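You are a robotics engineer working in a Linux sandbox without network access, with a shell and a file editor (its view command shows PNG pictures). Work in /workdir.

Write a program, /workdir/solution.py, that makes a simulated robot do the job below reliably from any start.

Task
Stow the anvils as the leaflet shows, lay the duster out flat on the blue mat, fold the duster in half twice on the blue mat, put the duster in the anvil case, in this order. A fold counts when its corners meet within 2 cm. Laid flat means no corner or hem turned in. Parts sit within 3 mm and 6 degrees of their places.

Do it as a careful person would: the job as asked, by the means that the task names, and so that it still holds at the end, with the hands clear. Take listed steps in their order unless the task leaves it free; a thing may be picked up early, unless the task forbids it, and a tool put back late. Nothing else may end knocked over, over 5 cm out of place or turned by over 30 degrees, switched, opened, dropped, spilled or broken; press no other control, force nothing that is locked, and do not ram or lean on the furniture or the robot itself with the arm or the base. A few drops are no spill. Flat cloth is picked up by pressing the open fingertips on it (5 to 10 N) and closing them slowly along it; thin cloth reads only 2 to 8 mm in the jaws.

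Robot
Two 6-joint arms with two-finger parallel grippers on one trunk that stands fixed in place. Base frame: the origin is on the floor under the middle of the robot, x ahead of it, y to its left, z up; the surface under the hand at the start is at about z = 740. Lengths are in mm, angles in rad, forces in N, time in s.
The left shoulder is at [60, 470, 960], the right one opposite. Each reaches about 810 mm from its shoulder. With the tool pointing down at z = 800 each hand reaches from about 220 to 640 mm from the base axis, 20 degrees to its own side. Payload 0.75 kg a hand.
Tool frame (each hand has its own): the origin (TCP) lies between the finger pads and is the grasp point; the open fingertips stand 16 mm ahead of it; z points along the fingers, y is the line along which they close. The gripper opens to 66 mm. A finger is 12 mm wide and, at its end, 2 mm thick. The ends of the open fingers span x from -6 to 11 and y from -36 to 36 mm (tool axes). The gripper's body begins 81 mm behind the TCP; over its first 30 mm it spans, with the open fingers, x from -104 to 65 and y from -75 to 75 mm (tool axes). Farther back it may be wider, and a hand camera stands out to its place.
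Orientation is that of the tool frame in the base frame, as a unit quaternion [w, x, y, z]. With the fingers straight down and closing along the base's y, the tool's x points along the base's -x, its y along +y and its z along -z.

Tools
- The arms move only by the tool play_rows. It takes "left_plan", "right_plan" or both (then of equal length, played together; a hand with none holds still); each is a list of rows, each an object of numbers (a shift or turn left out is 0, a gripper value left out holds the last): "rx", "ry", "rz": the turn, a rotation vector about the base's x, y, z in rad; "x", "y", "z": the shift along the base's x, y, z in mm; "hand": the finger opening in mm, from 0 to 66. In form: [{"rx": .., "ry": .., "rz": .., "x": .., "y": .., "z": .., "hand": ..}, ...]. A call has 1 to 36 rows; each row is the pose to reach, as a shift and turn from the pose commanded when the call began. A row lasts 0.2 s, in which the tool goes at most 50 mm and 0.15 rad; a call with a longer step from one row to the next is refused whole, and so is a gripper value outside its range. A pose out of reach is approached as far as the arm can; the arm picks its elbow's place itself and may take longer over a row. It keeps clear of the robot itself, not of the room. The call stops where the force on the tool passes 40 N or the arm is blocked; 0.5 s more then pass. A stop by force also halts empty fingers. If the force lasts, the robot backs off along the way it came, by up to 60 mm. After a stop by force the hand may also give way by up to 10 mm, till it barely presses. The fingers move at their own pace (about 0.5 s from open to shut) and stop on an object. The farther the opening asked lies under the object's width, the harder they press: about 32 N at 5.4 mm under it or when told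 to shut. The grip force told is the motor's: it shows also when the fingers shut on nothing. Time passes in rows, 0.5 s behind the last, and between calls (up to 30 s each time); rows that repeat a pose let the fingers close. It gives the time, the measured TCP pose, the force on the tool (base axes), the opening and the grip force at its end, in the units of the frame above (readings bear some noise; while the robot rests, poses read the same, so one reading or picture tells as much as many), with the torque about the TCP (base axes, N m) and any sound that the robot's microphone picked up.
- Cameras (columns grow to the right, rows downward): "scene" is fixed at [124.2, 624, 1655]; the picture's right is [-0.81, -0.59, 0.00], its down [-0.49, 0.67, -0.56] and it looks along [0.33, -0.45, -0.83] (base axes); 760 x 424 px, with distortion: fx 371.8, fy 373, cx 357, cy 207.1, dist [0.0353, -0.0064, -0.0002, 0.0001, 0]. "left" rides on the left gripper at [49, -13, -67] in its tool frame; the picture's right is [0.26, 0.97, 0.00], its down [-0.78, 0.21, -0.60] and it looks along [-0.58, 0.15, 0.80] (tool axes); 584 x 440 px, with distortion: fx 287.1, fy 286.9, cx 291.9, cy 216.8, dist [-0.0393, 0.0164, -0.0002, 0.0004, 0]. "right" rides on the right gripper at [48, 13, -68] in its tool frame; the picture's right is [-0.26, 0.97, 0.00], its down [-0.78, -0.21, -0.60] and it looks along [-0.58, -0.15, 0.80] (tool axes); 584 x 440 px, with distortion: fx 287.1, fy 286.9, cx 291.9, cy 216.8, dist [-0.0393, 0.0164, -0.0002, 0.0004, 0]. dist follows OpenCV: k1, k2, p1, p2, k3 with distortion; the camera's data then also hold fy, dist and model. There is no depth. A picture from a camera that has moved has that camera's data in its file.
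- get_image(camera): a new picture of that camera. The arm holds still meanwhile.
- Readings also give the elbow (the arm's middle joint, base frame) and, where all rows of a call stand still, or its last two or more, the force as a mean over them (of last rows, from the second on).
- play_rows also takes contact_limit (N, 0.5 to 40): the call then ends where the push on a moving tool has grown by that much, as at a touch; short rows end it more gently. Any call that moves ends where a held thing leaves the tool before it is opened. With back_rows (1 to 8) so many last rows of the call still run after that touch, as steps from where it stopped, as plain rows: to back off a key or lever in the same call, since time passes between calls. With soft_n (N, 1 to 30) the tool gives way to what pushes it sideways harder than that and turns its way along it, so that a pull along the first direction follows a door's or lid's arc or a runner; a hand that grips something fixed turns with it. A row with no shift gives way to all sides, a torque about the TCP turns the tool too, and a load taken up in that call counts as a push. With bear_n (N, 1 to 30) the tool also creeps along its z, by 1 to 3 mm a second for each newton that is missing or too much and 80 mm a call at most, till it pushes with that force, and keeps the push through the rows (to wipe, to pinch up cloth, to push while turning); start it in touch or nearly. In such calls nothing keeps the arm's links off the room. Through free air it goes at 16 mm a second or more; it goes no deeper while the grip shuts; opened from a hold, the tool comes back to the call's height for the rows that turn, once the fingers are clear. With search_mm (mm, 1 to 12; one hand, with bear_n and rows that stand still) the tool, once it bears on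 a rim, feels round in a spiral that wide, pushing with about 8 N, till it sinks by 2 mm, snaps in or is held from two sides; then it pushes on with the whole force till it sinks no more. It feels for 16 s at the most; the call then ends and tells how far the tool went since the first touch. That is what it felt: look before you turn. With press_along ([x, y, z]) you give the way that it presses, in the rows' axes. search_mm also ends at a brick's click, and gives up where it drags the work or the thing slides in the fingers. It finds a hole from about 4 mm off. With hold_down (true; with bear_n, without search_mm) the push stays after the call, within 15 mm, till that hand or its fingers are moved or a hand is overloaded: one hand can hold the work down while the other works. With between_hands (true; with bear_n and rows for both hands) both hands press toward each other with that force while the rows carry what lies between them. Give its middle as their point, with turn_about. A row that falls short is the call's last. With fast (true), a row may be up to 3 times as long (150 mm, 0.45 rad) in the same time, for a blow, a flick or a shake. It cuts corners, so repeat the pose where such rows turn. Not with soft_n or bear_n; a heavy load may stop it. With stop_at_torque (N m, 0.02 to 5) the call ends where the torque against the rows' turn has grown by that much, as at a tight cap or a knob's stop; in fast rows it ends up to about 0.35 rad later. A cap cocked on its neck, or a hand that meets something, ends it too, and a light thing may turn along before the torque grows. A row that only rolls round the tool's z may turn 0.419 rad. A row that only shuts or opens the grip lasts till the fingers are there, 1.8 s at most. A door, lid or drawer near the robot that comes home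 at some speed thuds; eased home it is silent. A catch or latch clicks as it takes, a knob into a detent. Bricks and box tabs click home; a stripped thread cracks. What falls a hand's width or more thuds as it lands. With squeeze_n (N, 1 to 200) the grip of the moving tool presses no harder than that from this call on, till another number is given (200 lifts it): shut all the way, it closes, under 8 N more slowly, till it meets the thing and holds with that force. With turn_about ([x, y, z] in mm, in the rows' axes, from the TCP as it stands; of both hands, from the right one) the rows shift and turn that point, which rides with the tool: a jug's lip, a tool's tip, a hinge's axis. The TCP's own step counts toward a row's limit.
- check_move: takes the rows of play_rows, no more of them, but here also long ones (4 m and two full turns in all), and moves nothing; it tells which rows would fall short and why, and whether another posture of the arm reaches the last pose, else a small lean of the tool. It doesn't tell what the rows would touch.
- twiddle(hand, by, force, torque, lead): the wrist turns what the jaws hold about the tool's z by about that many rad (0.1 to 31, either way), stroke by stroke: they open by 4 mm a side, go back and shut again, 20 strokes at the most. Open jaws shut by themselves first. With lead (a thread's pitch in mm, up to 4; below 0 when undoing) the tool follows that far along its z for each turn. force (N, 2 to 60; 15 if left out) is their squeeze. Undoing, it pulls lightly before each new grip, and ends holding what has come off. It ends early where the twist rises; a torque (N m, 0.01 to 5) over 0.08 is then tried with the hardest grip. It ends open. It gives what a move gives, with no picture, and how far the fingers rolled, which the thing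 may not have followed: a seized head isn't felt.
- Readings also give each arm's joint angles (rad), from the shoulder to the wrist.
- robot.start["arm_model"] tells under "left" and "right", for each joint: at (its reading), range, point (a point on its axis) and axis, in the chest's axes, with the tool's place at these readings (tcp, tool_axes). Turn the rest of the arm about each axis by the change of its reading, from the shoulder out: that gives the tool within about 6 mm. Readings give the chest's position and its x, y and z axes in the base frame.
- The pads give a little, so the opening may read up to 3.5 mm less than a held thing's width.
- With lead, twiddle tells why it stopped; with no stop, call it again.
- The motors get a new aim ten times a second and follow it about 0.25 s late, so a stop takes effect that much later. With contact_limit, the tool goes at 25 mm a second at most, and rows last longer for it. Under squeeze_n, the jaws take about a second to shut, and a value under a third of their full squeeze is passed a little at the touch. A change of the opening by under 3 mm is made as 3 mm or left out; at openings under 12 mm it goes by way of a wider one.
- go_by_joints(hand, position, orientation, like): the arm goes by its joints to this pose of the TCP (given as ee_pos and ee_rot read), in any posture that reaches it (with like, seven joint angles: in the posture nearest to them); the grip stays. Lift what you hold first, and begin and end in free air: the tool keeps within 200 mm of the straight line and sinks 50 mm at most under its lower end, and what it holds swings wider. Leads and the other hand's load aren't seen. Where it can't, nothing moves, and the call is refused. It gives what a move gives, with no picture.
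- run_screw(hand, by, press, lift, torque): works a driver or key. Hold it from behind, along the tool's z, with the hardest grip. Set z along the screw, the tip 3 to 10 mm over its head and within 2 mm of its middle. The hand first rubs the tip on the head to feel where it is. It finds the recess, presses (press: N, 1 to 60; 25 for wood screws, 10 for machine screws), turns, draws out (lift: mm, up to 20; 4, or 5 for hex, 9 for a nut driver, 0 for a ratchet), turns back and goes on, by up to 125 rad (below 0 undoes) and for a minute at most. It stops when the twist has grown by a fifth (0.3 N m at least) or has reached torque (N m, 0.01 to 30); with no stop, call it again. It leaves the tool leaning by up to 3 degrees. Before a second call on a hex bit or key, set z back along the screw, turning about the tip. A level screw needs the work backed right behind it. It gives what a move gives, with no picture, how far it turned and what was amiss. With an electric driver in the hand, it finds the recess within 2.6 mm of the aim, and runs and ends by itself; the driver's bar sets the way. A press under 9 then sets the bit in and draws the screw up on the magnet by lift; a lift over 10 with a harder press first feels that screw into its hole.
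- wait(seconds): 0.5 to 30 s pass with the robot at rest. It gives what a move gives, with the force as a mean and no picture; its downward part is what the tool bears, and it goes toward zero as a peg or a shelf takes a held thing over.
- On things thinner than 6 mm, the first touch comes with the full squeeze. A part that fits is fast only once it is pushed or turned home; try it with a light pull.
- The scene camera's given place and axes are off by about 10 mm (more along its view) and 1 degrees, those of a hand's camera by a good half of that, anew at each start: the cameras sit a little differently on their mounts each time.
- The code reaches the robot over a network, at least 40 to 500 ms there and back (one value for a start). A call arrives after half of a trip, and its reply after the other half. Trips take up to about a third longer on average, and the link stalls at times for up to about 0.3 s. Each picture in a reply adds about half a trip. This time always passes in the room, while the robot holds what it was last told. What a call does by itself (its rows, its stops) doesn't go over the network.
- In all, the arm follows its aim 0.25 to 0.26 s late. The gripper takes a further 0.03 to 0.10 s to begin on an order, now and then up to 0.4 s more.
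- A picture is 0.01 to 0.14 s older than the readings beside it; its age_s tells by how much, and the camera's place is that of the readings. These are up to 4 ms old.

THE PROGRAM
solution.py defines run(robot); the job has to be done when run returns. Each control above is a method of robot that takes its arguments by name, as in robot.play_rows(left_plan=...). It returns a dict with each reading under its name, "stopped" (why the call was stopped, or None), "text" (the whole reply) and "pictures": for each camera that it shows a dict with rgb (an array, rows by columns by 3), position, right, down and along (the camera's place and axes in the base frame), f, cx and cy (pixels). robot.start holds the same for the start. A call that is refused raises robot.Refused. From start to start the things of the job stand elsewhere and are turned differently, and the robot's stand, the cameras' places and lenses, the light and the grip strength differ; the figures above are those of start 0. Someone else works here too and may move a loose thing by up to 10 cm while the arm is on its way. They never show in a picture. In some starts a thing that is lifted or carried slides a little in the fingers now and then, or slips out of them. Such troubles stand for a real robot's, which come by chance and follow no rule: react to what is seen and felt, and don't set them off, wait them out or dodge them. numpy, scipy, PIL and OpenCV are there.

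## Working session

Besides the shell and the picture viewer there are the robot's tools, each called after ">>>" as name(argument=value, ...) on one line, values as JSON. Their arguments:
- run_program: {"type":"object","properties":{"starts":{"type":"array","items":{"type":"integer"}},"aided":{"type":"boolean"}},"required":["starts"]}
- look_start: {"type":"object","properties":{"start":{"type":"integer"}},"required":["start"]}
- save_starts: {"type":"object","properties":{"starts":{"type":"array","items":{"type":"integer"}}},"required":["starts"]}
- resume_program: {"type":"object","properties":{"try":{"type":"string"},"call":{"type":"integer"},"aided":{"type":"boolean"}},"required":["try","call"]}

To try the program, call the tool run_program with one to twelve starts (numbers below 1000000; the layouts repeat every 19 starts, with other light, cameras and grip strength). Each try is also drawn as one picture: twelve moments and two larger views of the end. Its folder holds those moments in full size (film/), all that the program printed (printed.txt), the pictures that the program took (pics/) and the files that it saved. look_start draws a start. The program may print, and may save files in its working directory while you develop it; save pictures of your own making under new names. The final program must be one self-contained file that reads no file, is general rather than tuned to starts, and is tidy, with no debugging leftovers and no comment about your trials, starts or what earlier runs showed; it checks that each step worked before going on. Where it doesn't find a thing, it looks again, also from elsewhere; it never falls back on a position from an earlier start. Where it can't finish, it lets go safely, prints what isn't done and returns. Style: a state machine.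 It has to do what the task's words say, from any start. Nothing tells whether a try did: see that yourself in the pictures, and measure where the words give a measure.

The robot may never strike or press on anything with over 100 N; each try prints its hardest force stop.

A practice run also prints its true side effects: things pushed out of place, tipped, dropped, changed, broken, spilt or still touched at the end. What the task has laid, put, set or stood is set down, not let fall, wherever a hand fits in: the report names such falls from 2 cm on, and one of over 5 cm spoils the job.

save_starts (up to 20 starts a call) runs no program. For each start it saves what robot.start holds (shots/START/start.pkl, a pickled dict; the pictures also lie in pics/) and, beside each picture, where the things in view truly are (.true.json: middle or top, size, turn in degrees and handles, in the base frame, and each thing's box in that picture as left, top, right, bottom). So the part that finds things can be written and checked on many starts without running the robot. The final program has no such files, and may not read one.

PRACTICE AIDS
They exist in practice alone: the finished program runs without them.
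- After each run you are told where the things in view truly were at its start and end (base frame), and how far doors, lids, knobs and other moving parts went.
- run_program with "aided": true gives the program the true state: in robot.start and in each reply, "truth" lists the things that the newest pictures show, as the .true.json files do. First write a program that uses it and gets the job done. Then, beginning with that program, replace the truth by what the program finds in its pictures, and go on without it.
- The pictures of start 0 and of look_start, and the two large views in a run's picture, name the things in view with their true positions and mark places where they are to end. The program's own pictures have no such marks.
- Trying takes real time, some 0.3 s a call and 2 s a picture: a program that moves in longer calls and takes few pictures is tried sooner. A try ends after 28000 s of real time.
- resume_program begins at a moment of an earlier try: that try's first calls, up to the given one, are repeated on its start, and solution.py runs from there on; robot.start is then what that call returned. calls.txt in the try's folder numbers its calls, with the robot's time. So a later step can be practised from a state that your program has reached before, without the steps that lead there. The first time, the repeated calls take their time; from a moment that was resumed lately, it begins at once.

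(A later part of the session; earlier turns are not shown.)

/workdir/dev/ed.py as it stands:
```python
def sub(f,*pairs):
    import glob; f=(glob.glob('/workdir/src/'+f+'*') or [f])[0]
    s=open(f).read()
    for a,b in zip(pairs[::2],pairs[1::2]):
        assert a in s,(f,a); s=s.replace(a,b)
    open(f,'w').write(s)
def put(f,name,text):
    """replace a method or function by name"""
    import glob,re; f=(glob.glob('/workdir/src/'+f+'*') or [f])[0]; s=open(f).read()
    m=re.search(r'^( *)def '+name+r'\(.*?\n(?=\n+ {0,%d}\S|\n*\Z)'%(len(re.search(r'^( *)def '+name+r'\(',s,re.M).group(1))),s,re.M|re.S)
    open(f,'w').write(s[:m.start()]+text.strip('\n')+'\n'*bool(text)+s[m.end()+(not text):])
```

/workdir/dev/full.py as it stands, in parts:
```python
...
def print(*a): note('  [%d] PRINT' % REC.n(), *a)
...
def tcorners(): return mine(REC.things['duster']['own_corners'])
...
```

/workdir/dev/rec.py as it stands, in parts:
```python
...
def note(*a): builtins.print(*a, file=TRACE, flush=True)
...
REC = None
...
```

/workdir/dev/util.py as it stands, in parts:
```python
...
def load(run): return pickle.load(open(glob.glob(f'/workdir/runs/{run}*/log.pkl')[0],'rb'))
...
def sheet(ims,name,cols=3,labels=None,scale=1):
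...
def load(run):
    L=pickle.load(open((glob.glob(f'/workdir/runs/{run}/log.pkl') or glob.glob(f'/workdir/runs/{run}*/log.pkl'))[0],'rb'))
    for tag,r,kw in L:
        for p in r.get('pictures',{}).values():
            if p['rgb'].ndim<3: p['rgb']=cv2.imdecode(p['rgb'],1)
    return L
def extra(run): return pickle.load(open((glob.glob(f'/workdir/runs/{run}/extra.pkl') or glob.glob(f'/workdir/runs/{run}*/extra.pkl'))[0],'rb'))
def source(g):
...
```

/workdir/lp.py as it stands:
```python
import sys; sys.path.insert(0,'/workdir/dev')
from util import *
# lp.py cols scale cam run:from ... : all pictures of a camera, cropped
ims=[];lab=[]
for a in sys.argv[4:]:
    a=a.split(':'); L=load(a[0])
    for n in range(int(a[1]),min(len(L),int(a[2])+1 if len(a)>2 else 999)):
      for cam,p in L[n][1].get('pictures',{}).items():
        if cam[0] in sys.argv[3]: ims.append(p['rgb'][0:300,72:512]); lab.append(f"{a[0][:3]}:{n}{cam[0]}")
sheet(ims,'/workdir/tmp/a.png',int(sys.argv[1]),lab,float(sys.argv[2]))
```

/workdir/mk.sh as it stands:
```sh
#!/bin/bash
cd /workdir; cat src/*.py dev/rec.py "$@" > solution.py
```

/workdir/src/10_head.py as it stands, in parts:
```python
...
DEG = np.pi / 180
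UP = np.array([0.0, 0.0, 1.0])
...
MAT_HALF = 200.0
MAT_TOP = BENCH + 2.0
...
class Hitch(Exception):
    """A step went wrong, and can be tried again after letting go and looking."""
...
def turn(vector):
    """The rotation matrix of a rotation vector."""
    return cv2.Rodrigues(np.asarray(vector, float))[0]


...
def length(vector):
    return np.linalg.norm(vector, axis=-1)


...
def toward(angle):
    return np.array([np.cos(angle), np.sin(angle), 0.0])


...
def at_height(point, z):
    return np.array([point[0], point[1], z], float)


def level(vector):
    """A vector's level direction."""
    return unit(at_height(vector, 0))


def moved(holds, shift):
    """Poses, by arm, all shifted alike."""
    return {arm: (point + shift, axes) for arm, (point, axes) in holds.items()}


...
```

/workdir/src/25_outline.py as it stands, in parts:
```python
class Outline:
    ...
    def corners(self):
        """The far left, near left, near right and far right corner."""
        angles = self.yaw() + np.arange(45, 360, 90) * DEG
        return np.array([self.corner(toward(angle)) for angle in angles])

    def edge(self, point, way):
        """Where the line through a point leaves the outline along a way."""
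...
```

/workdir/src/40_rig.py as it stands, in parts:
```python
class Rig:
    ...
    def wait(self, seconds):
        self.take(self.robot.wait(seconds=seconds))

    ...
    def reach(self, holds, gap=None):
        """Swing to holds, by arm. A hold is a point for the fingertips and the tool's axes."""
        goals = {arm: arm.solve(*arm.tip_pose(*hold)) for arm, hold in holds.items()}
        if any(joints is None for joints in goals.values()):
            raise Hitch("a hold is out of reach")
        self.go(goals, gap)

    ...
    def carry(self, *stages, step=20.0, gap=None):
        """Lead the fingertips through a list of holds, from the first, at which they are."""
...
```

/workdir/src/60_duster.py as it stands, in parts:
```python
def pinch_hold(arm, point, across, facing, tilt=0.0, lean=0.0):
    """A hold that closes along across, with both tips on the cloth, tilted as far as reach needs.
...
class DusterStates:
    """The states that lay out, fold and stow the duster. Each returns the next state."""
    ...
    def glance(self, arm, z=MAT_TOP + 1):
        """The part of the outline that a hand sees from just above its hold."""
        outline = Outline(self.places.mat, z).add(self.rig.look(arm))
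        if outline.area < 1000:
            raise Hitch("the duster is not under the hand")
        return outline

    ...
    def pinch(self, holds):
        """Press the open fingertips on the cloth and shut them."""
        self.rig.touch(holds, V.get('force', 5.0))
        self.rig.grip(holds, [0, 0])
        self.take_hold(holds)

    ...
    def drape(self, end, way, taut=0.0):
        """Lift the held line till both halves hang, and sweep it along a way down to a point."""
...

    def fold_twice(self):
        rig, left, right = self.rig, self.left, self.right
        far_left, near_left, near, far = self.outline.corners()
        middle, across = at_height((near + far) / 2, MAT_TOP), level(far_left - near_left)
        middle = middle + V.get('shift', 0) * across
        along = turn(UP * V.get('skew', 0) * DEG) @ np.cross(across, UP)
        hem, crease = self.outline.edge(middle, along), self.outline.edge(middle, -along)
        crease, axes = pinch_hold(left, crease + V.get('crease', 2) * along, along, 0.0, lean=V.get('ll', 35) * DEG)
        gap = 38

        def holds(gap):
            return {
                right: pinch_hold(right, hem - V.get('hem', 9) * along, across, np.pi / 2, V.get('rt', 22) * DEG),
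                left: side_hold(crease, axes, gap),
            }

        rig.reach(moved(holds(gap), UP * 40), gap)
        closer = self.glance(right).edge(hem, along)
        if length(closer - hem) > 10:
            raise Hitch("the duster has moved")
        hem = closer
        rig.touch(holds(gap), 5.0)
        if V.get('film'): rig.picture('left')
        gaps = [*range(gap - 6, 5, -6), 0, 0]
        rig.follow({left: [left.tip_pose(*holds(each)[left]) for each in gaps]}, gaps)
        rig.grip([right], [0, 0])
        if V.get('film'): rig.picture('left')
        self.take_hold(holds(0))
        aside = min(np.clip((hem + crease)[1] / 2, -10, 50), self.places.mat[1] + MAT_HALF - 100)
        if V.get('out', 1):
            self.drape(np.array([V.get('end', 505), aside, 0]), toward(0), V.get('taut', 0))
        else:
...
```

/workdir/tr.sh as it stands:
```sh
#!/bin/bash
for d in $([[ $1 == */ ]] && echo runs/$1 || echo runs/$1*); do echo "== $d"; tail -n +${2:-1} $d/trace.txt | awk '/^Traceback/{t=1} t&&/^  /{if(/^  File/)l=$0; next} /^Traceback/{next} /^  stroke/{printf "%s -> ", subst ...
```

>>> resume_program(try="037_start0", call=107, aided=true)

```text
start 0: the program ran to its end; ended at 302 s after 46 calls; force stops 0; side effects: none; picture: runs/046_start0/film.png
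truly, at the start (base frame, mm): flat anvil middle [343.0, 333.0, 760.0], turned -102.0 degrees; vee anvil middle [315.0, 492.0, 763.0], turned 25.0 degrees; ball anvil middle [454.0, 553.0, 765.0], turned -93.0 degrees; spot anvil middle [284.0, 243.0, 767.0], turned -85.0 degrees; duster middle [484.0, -240.0, 741.0], its own corners [[300.0, -336.0, 741.0], [569.0, -420.0, 742.0], [658.0, -151.0, 743.0], [390.0, -67.0, 743.0]], 100% lying open; blue mat top [485.0, 25.0, 742.0], turned -90.0 degrees; anvil case top [488.0, 345.0, 748.0], turned -90.0 degrees; anvil case middle [525.0, 345.0, 760.0], turned -90.0 degrees
truly, at the end (base frame, mm): flat anvil middle [343.0, 333.0, 760.0], turned -102.0 degrees; vee anvil middle [315.0, 492.0, 763.0], turned 25.0 degrees; ball anvil middle [454.0, 553.0, 765.0], turned -93.0 degrees; spot anvil middle [284.0, 243.0, 767.0], turned -85.0 degrees; duster middle [456.0, 28.0, 748.0], its own corners [[392.0, -57.0, 743.0], [407.0, -30.0, 743.0], [394.0, -36.0, 743.0], [397.0, -51.0, 743.0]], 28% lying open; blue mat top [485.0, 25.0, 742.0], turned -90.0 degrees; anvil case top [488.0, 345.0, 748.0], turned -90.0 degrees; anvil case middle [525.0, 345.0, 760.0], turned -90.0 degrees
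```

```bash
cd /workdir && ./tr.sh 046 3; python lp.py 5 0.85 lr 046:9
```

```text
== runs/046_start0
 [15] PRINT Hitch in fold_twice: the fingers hold no cloth
15 let_go check_first_fold
18 first_fold 35.4 D-A [-3 -11] C-B [-3 -4] 
 pinched r3.1 l4.3 [-4 9] [5 -3] slid [-0 3]
 hangs r3.1 l2.0 [-16 -2 1] [-18 -20 -2]
40 second_fold 19.4 [454 22] 6 DCB-A [-5 -6] [10 21] [-3 15] t24 MAX 31 
```

View /workdir/tmp/a.png

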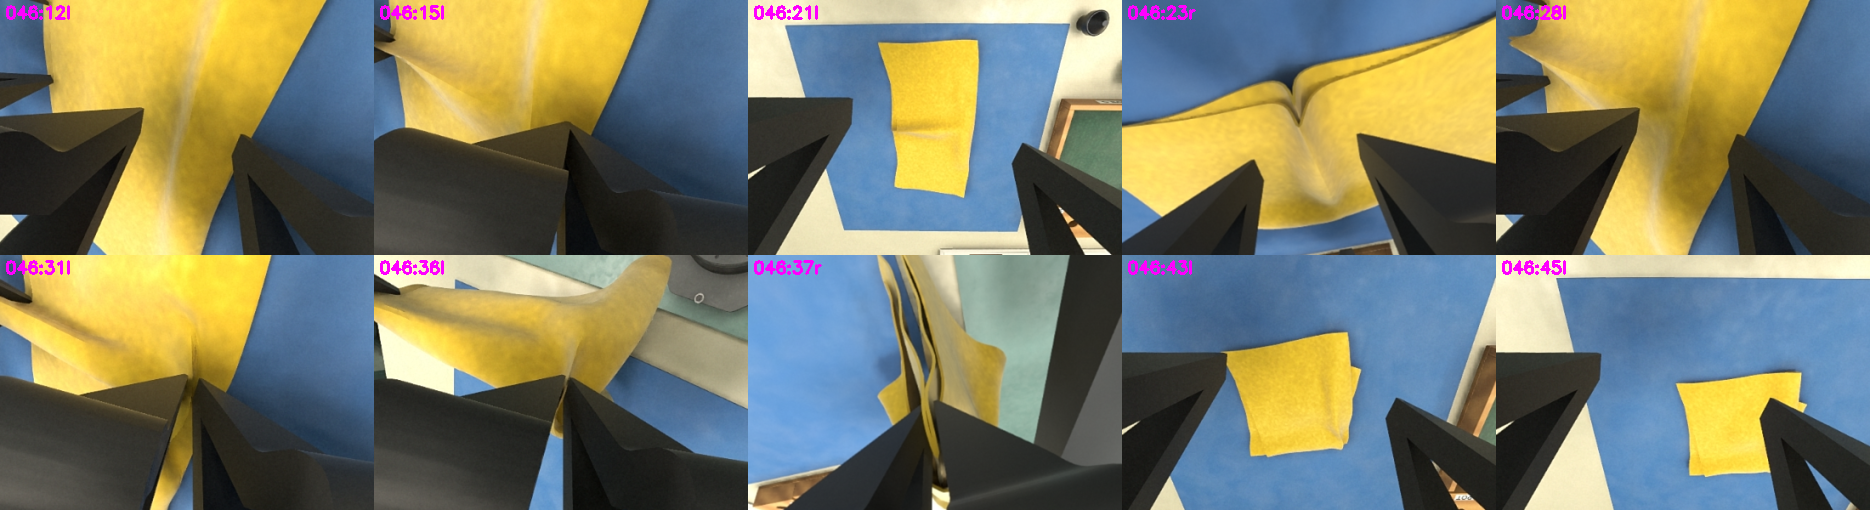

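```bash
cd /workdir && cat > tmp/g.py <<'E'
import sys; sys.path.insert(0,'/workdir/dev')
from util import *
source(globals())
ims=[];lab=[]
for r,n in (('046_start0',12),('046_start0',31),('042_start0',51),('042_start0',13),('043_start3',116),('043_start3',112)):
    L=load(r); (c,p),=L[n][1]['pictures'].items(); im=p['rgb'][0:330,92:492].astype(np.float32)
    g=im[...,1]; g=cv2.GaussianBlur(g,(0,0),1.2)-cv2.GaussianBlur(g,(0,0),14)
    ims.append(np.clip(im*0.8+2.0*g[...,None],0,255).astype(np.uint8)); lab.append(f'{r[:3]}:{n}')
sheet(ims,'/workdir/tmp/a.png',3,lab,1.3)
E
python tmp/g.py
```

```text
(no output)
```

View /workdir/tmp/a.png

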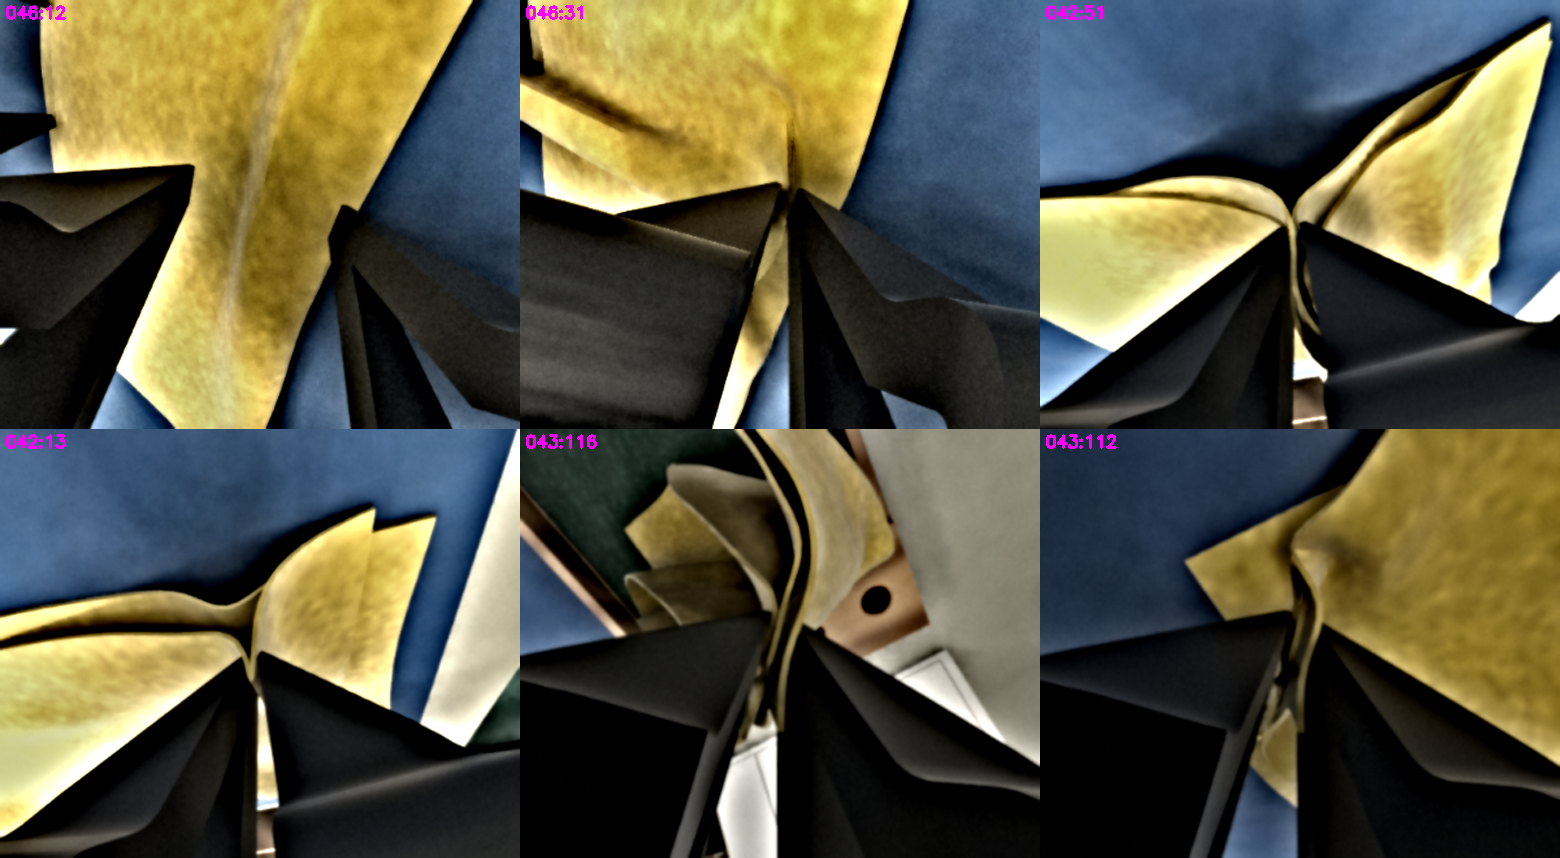

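```bash
cd /workdir && cat > tmp/g.py <<'E'
import sys; sys.path.insert(0,'/workdir/dev')
from util import *
source(globals())
for r in ('037_start0','043_start2','043_start3','043_start5','044_start5','044_start6','044_start9','044_start8','043_start12'):
    L=load(r); out=[]
    K=[n for n,l in enumerate(L) if 'scene' in l[1].get('pictures',{}) and n]
    for n in K[:4]:
        t=[o for o in L[n][1]['truth'] if o['name']=='duster'][0]; T=np.array(t['own_corners'])
        out.append((int(t['top_z']-743), int(length(T[0]-T[3])),int(length(T[1]-T[2])),int(length(T[0]-T[1])),int(length(T[3]-T[2]))) if t['top_z']<800 else tuple((t['top_z']-T[:,2]).astype(int).tolist()))
    X=extra(r); n=[int(k.split('@')[1]) for k in X if isinstance(k,str) and k.startswith('check_first')][0]; n=[k for k in X if isinstance(k,int) and k>n][0]
    print(r,*out,[o['top_z']-743 for o in L[n][1]['truth'] if o['name']=='duster'])
E
python tmp/g.py | sed 's/, /,/g'
```

```text
037_start0 (13,251,255,282,280) (143,139,140,138) (28,5,5,253,251) (140,137,145,142) [12.0]
043_start2 (14,250,255,282,280) (143,139,142,135) (40,8,3,257,253) (141,135,143,142) [13.0]
043_start3 (14,252,254,282,280) (150,139,139,147) (35,2,7,242,248) (150,138,141,140) [14.0]
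043_start5 (14,257,255,282,281) (144,140,141,137) (23,8,4,257,254) (141,136,140,141) [13.0]
044_start5 (13,252,256,281,281) (148,140,142,139) (42,5,2,257,253) (138,136,141,140) [13.0]
044_start6 (14,252,255,282,281) (145,140,141,137) (40,3,8,261,255) (127,144,141,137) [12.0]
044_start9 (14,248,251,282,280) (143,140,142,134) (44,5,3,262,256) (133,144,142,138) [13.0]
044_start8 (15,216,255,282,279) (124,140,141,127) (36,17,17,247,254) (118,153,155,127) [15.0]
043_start12 (18,253,254,282,281) (154,138,133,145) (33,12,14,259,255) (132,141,146,120) [18.0]
```

```bash
cd /workdir && python - <<'E'
import sys; sys.path.insert(0,'/workdir/dev')
from ed import *
put('60','fold_twice','''    def fold_twice(self):
        far_left, near_left, near, far = self.outline.corners()
        middle, across = at_height((near + far) / 2, MAT_TOP), level(far_left - near_left)
        middle = middle + V.get('shift', 0) * across
        along = turn(UP * V.get('skew', 0) * DEG) @ np.cross(across, UP)
        hem, crease = self.outline.edge(middle, along), self.outline.edge(middle, -along)

        def holds():
            return {
                self.right: pinch_hold(self.right, hem - V.get('hem', 9) * along, across, np.pi / 2, V.get('rt', 27) * DEG),
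                self.left: pinch_hold(self.left, crease + V.get('crease', 18) * along + UP, across, -np.sign(V.get('lt', 29)) * np.pi / 2, V.get('lt', 29) * DEG),
            }

        self.rig.reach(moved(holds(), UP * 40), V.get('gap', 38))
        closer = self.glance(self.right).edge(hem, along)
        if length(closer - hem) > 10:
            raise Hitch("the duster has moved")
        hem = closer
        self.pinch(holds())
        aside = min(np.clip((hem + crease)[1] / 2, -10, 50), self.places.mat[1] + MAT_HALF - 90)
        self.drape(np.array([V.get('end', 505), aside, 0]), toward(0), V.get('taut', 0))
        self.stage = self.check_second_fold
        return self.stage
''')
E
cat > dev/hang.py <<'E'
_drape = DusterStates.drape
def _drape2(self, end, way, taut=0):
    rig, l, r = self.rig, self.left, self.right
    base = moved(self.holds, UP * 150); rig.carry(self.holds, base); now = base
    for P in TRIALS:
        new = {r: base[r], l: (base[l][0] + (P.get('x', 0), P.get('y', 0), P.get('z', 0)), turn(UP * P.get('yaw', 0) * DEG) @ turn([P.get('roll', 0) * DEG, 0, 0]) @ base[l][1])}
        rig.carry(now, new); now = new; rig.wait(0.5); REC.get_image(camera='left'); T = tcorners()
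        note(P, r.gap, l.gap, 'D-C', (T[0] - T[1]).round(), 'A-B', (T[3] - T[2]).round())
    raise SystemError
DusterStates.drape = _drape2
E
cat > tmp/p.py <<'E'
V=dict(crease=18); TRIALS=[{},dict(y=-14),dict(y=14),dict(z=18),dict(z=-18),dict(roll=-25),dict(yaw=25),dict(yaw=-25)]
E
./mk.sh tmp/resume.py tmp/p.py dev/full.py dev/hang.py
```

```text
(no output)
```

>>> resume_program(try="037_start0", call=107, aided=true)

```text
start 0: the program ran to its end; ended at 279 s after 37 calls; force stops 0; side effects: ac cloth is still touched; picture: runs/047_start0/film.png
truly, at the start (base frame, mm): flat anvil middle [343.0, 333.0, 760.0], turned -102.0 degrees; vee anvil middle [315.0, 492.0, 763.0], turned 25.0 degrees; ball anvil middle [454.0, 553.0, 765.0], turned -93.0 degrees; spot anvil middle [284.0, 243.0, 767.0], turned -85.0 degrees; duster middle [484.0, -240.0, 741.0], its own corners [[300.0, -336.0, 741.0], [569.0, -420.0, 742.0], [658.0, -151.0, 743.0], [390.0, -67.0, 743.0]], 100% lying open; blue mat top [485.0, 25.0, 742.0], turned -90.0 degrees; anvil case top [488.0, 345.0, 748.0], turned -90.0 degrees; anvil case middle [525.0, 345.0, 760.0], turned -90.0 degrees
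truly, at the end (base frame, mm): flat anvil middle [343.0, 333.0, 760.0], turned -102.0 degrees; vee anvil middle [315.0, 492.0, 763.0], turned 25.0 degrees; ball anvil middle [454.0, 553.0, 765.0], turned -93.0 degrees; spot anvil middle [284.0, 243.0, 767.0], turned -85.0 degrees; duster middle [439.0, 30.0, 838.0], its own corners [[426.0, -48.0, 778.0], [449.0, -34.0, 779.0], [449.0, -33.0, 773.0], [426.0, -43.0, 775.0]], 10% lying open; blue mat top [485.0, 25.0, 742.0], turned -90.0 degrees; anvil case top [488.0, 345.0, 748.0], turned -90.0 degrees; anvil case middle [525.0, 345.0, 760.0], turned -90.0 degrees; leaflet middle [837.0, 259.0, 873.0], turned -90.0 degrees
rape2
    raise SystemError
SystemError
```

```bash
cd /workdir && ./tr.sh 047 3; python lp.py 4 0.85 l 047:9
```

```text
== runs/047_start0
{} 3.1 2.3 D-C [-28 -9 -3] A-B [-21 -11 1]
{'y': -14} 3.1 2.3 D-C [-30 -12 -2] A-B [-25 -13 2]
{'y': 14} 3.1 2.3 D-C [-27 -11 -2] A-B [-21 -10 1]
{'z': 18} 3.1 2.3 D-C [-25 -11 0] A-B [-21 -9 0]
{'z': -18} 3.1 2.3 D-C [-31 -22 5] A-B [-19 -8 3]
{'roll': -25} 3.1 2.3 D-C [-21 1 -5] A-B [-20 4 0]
{'yaw': 25} 3.1 2.3 D-C [-16 -7 -3] A-B [-17 -4 1]
{'yaw': -25} 3.1 2.3 D-C [-23 -14 -1] A-B [-23 -10 2]
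 File "solution.py",line 2102,in _drape2
SystemError
```

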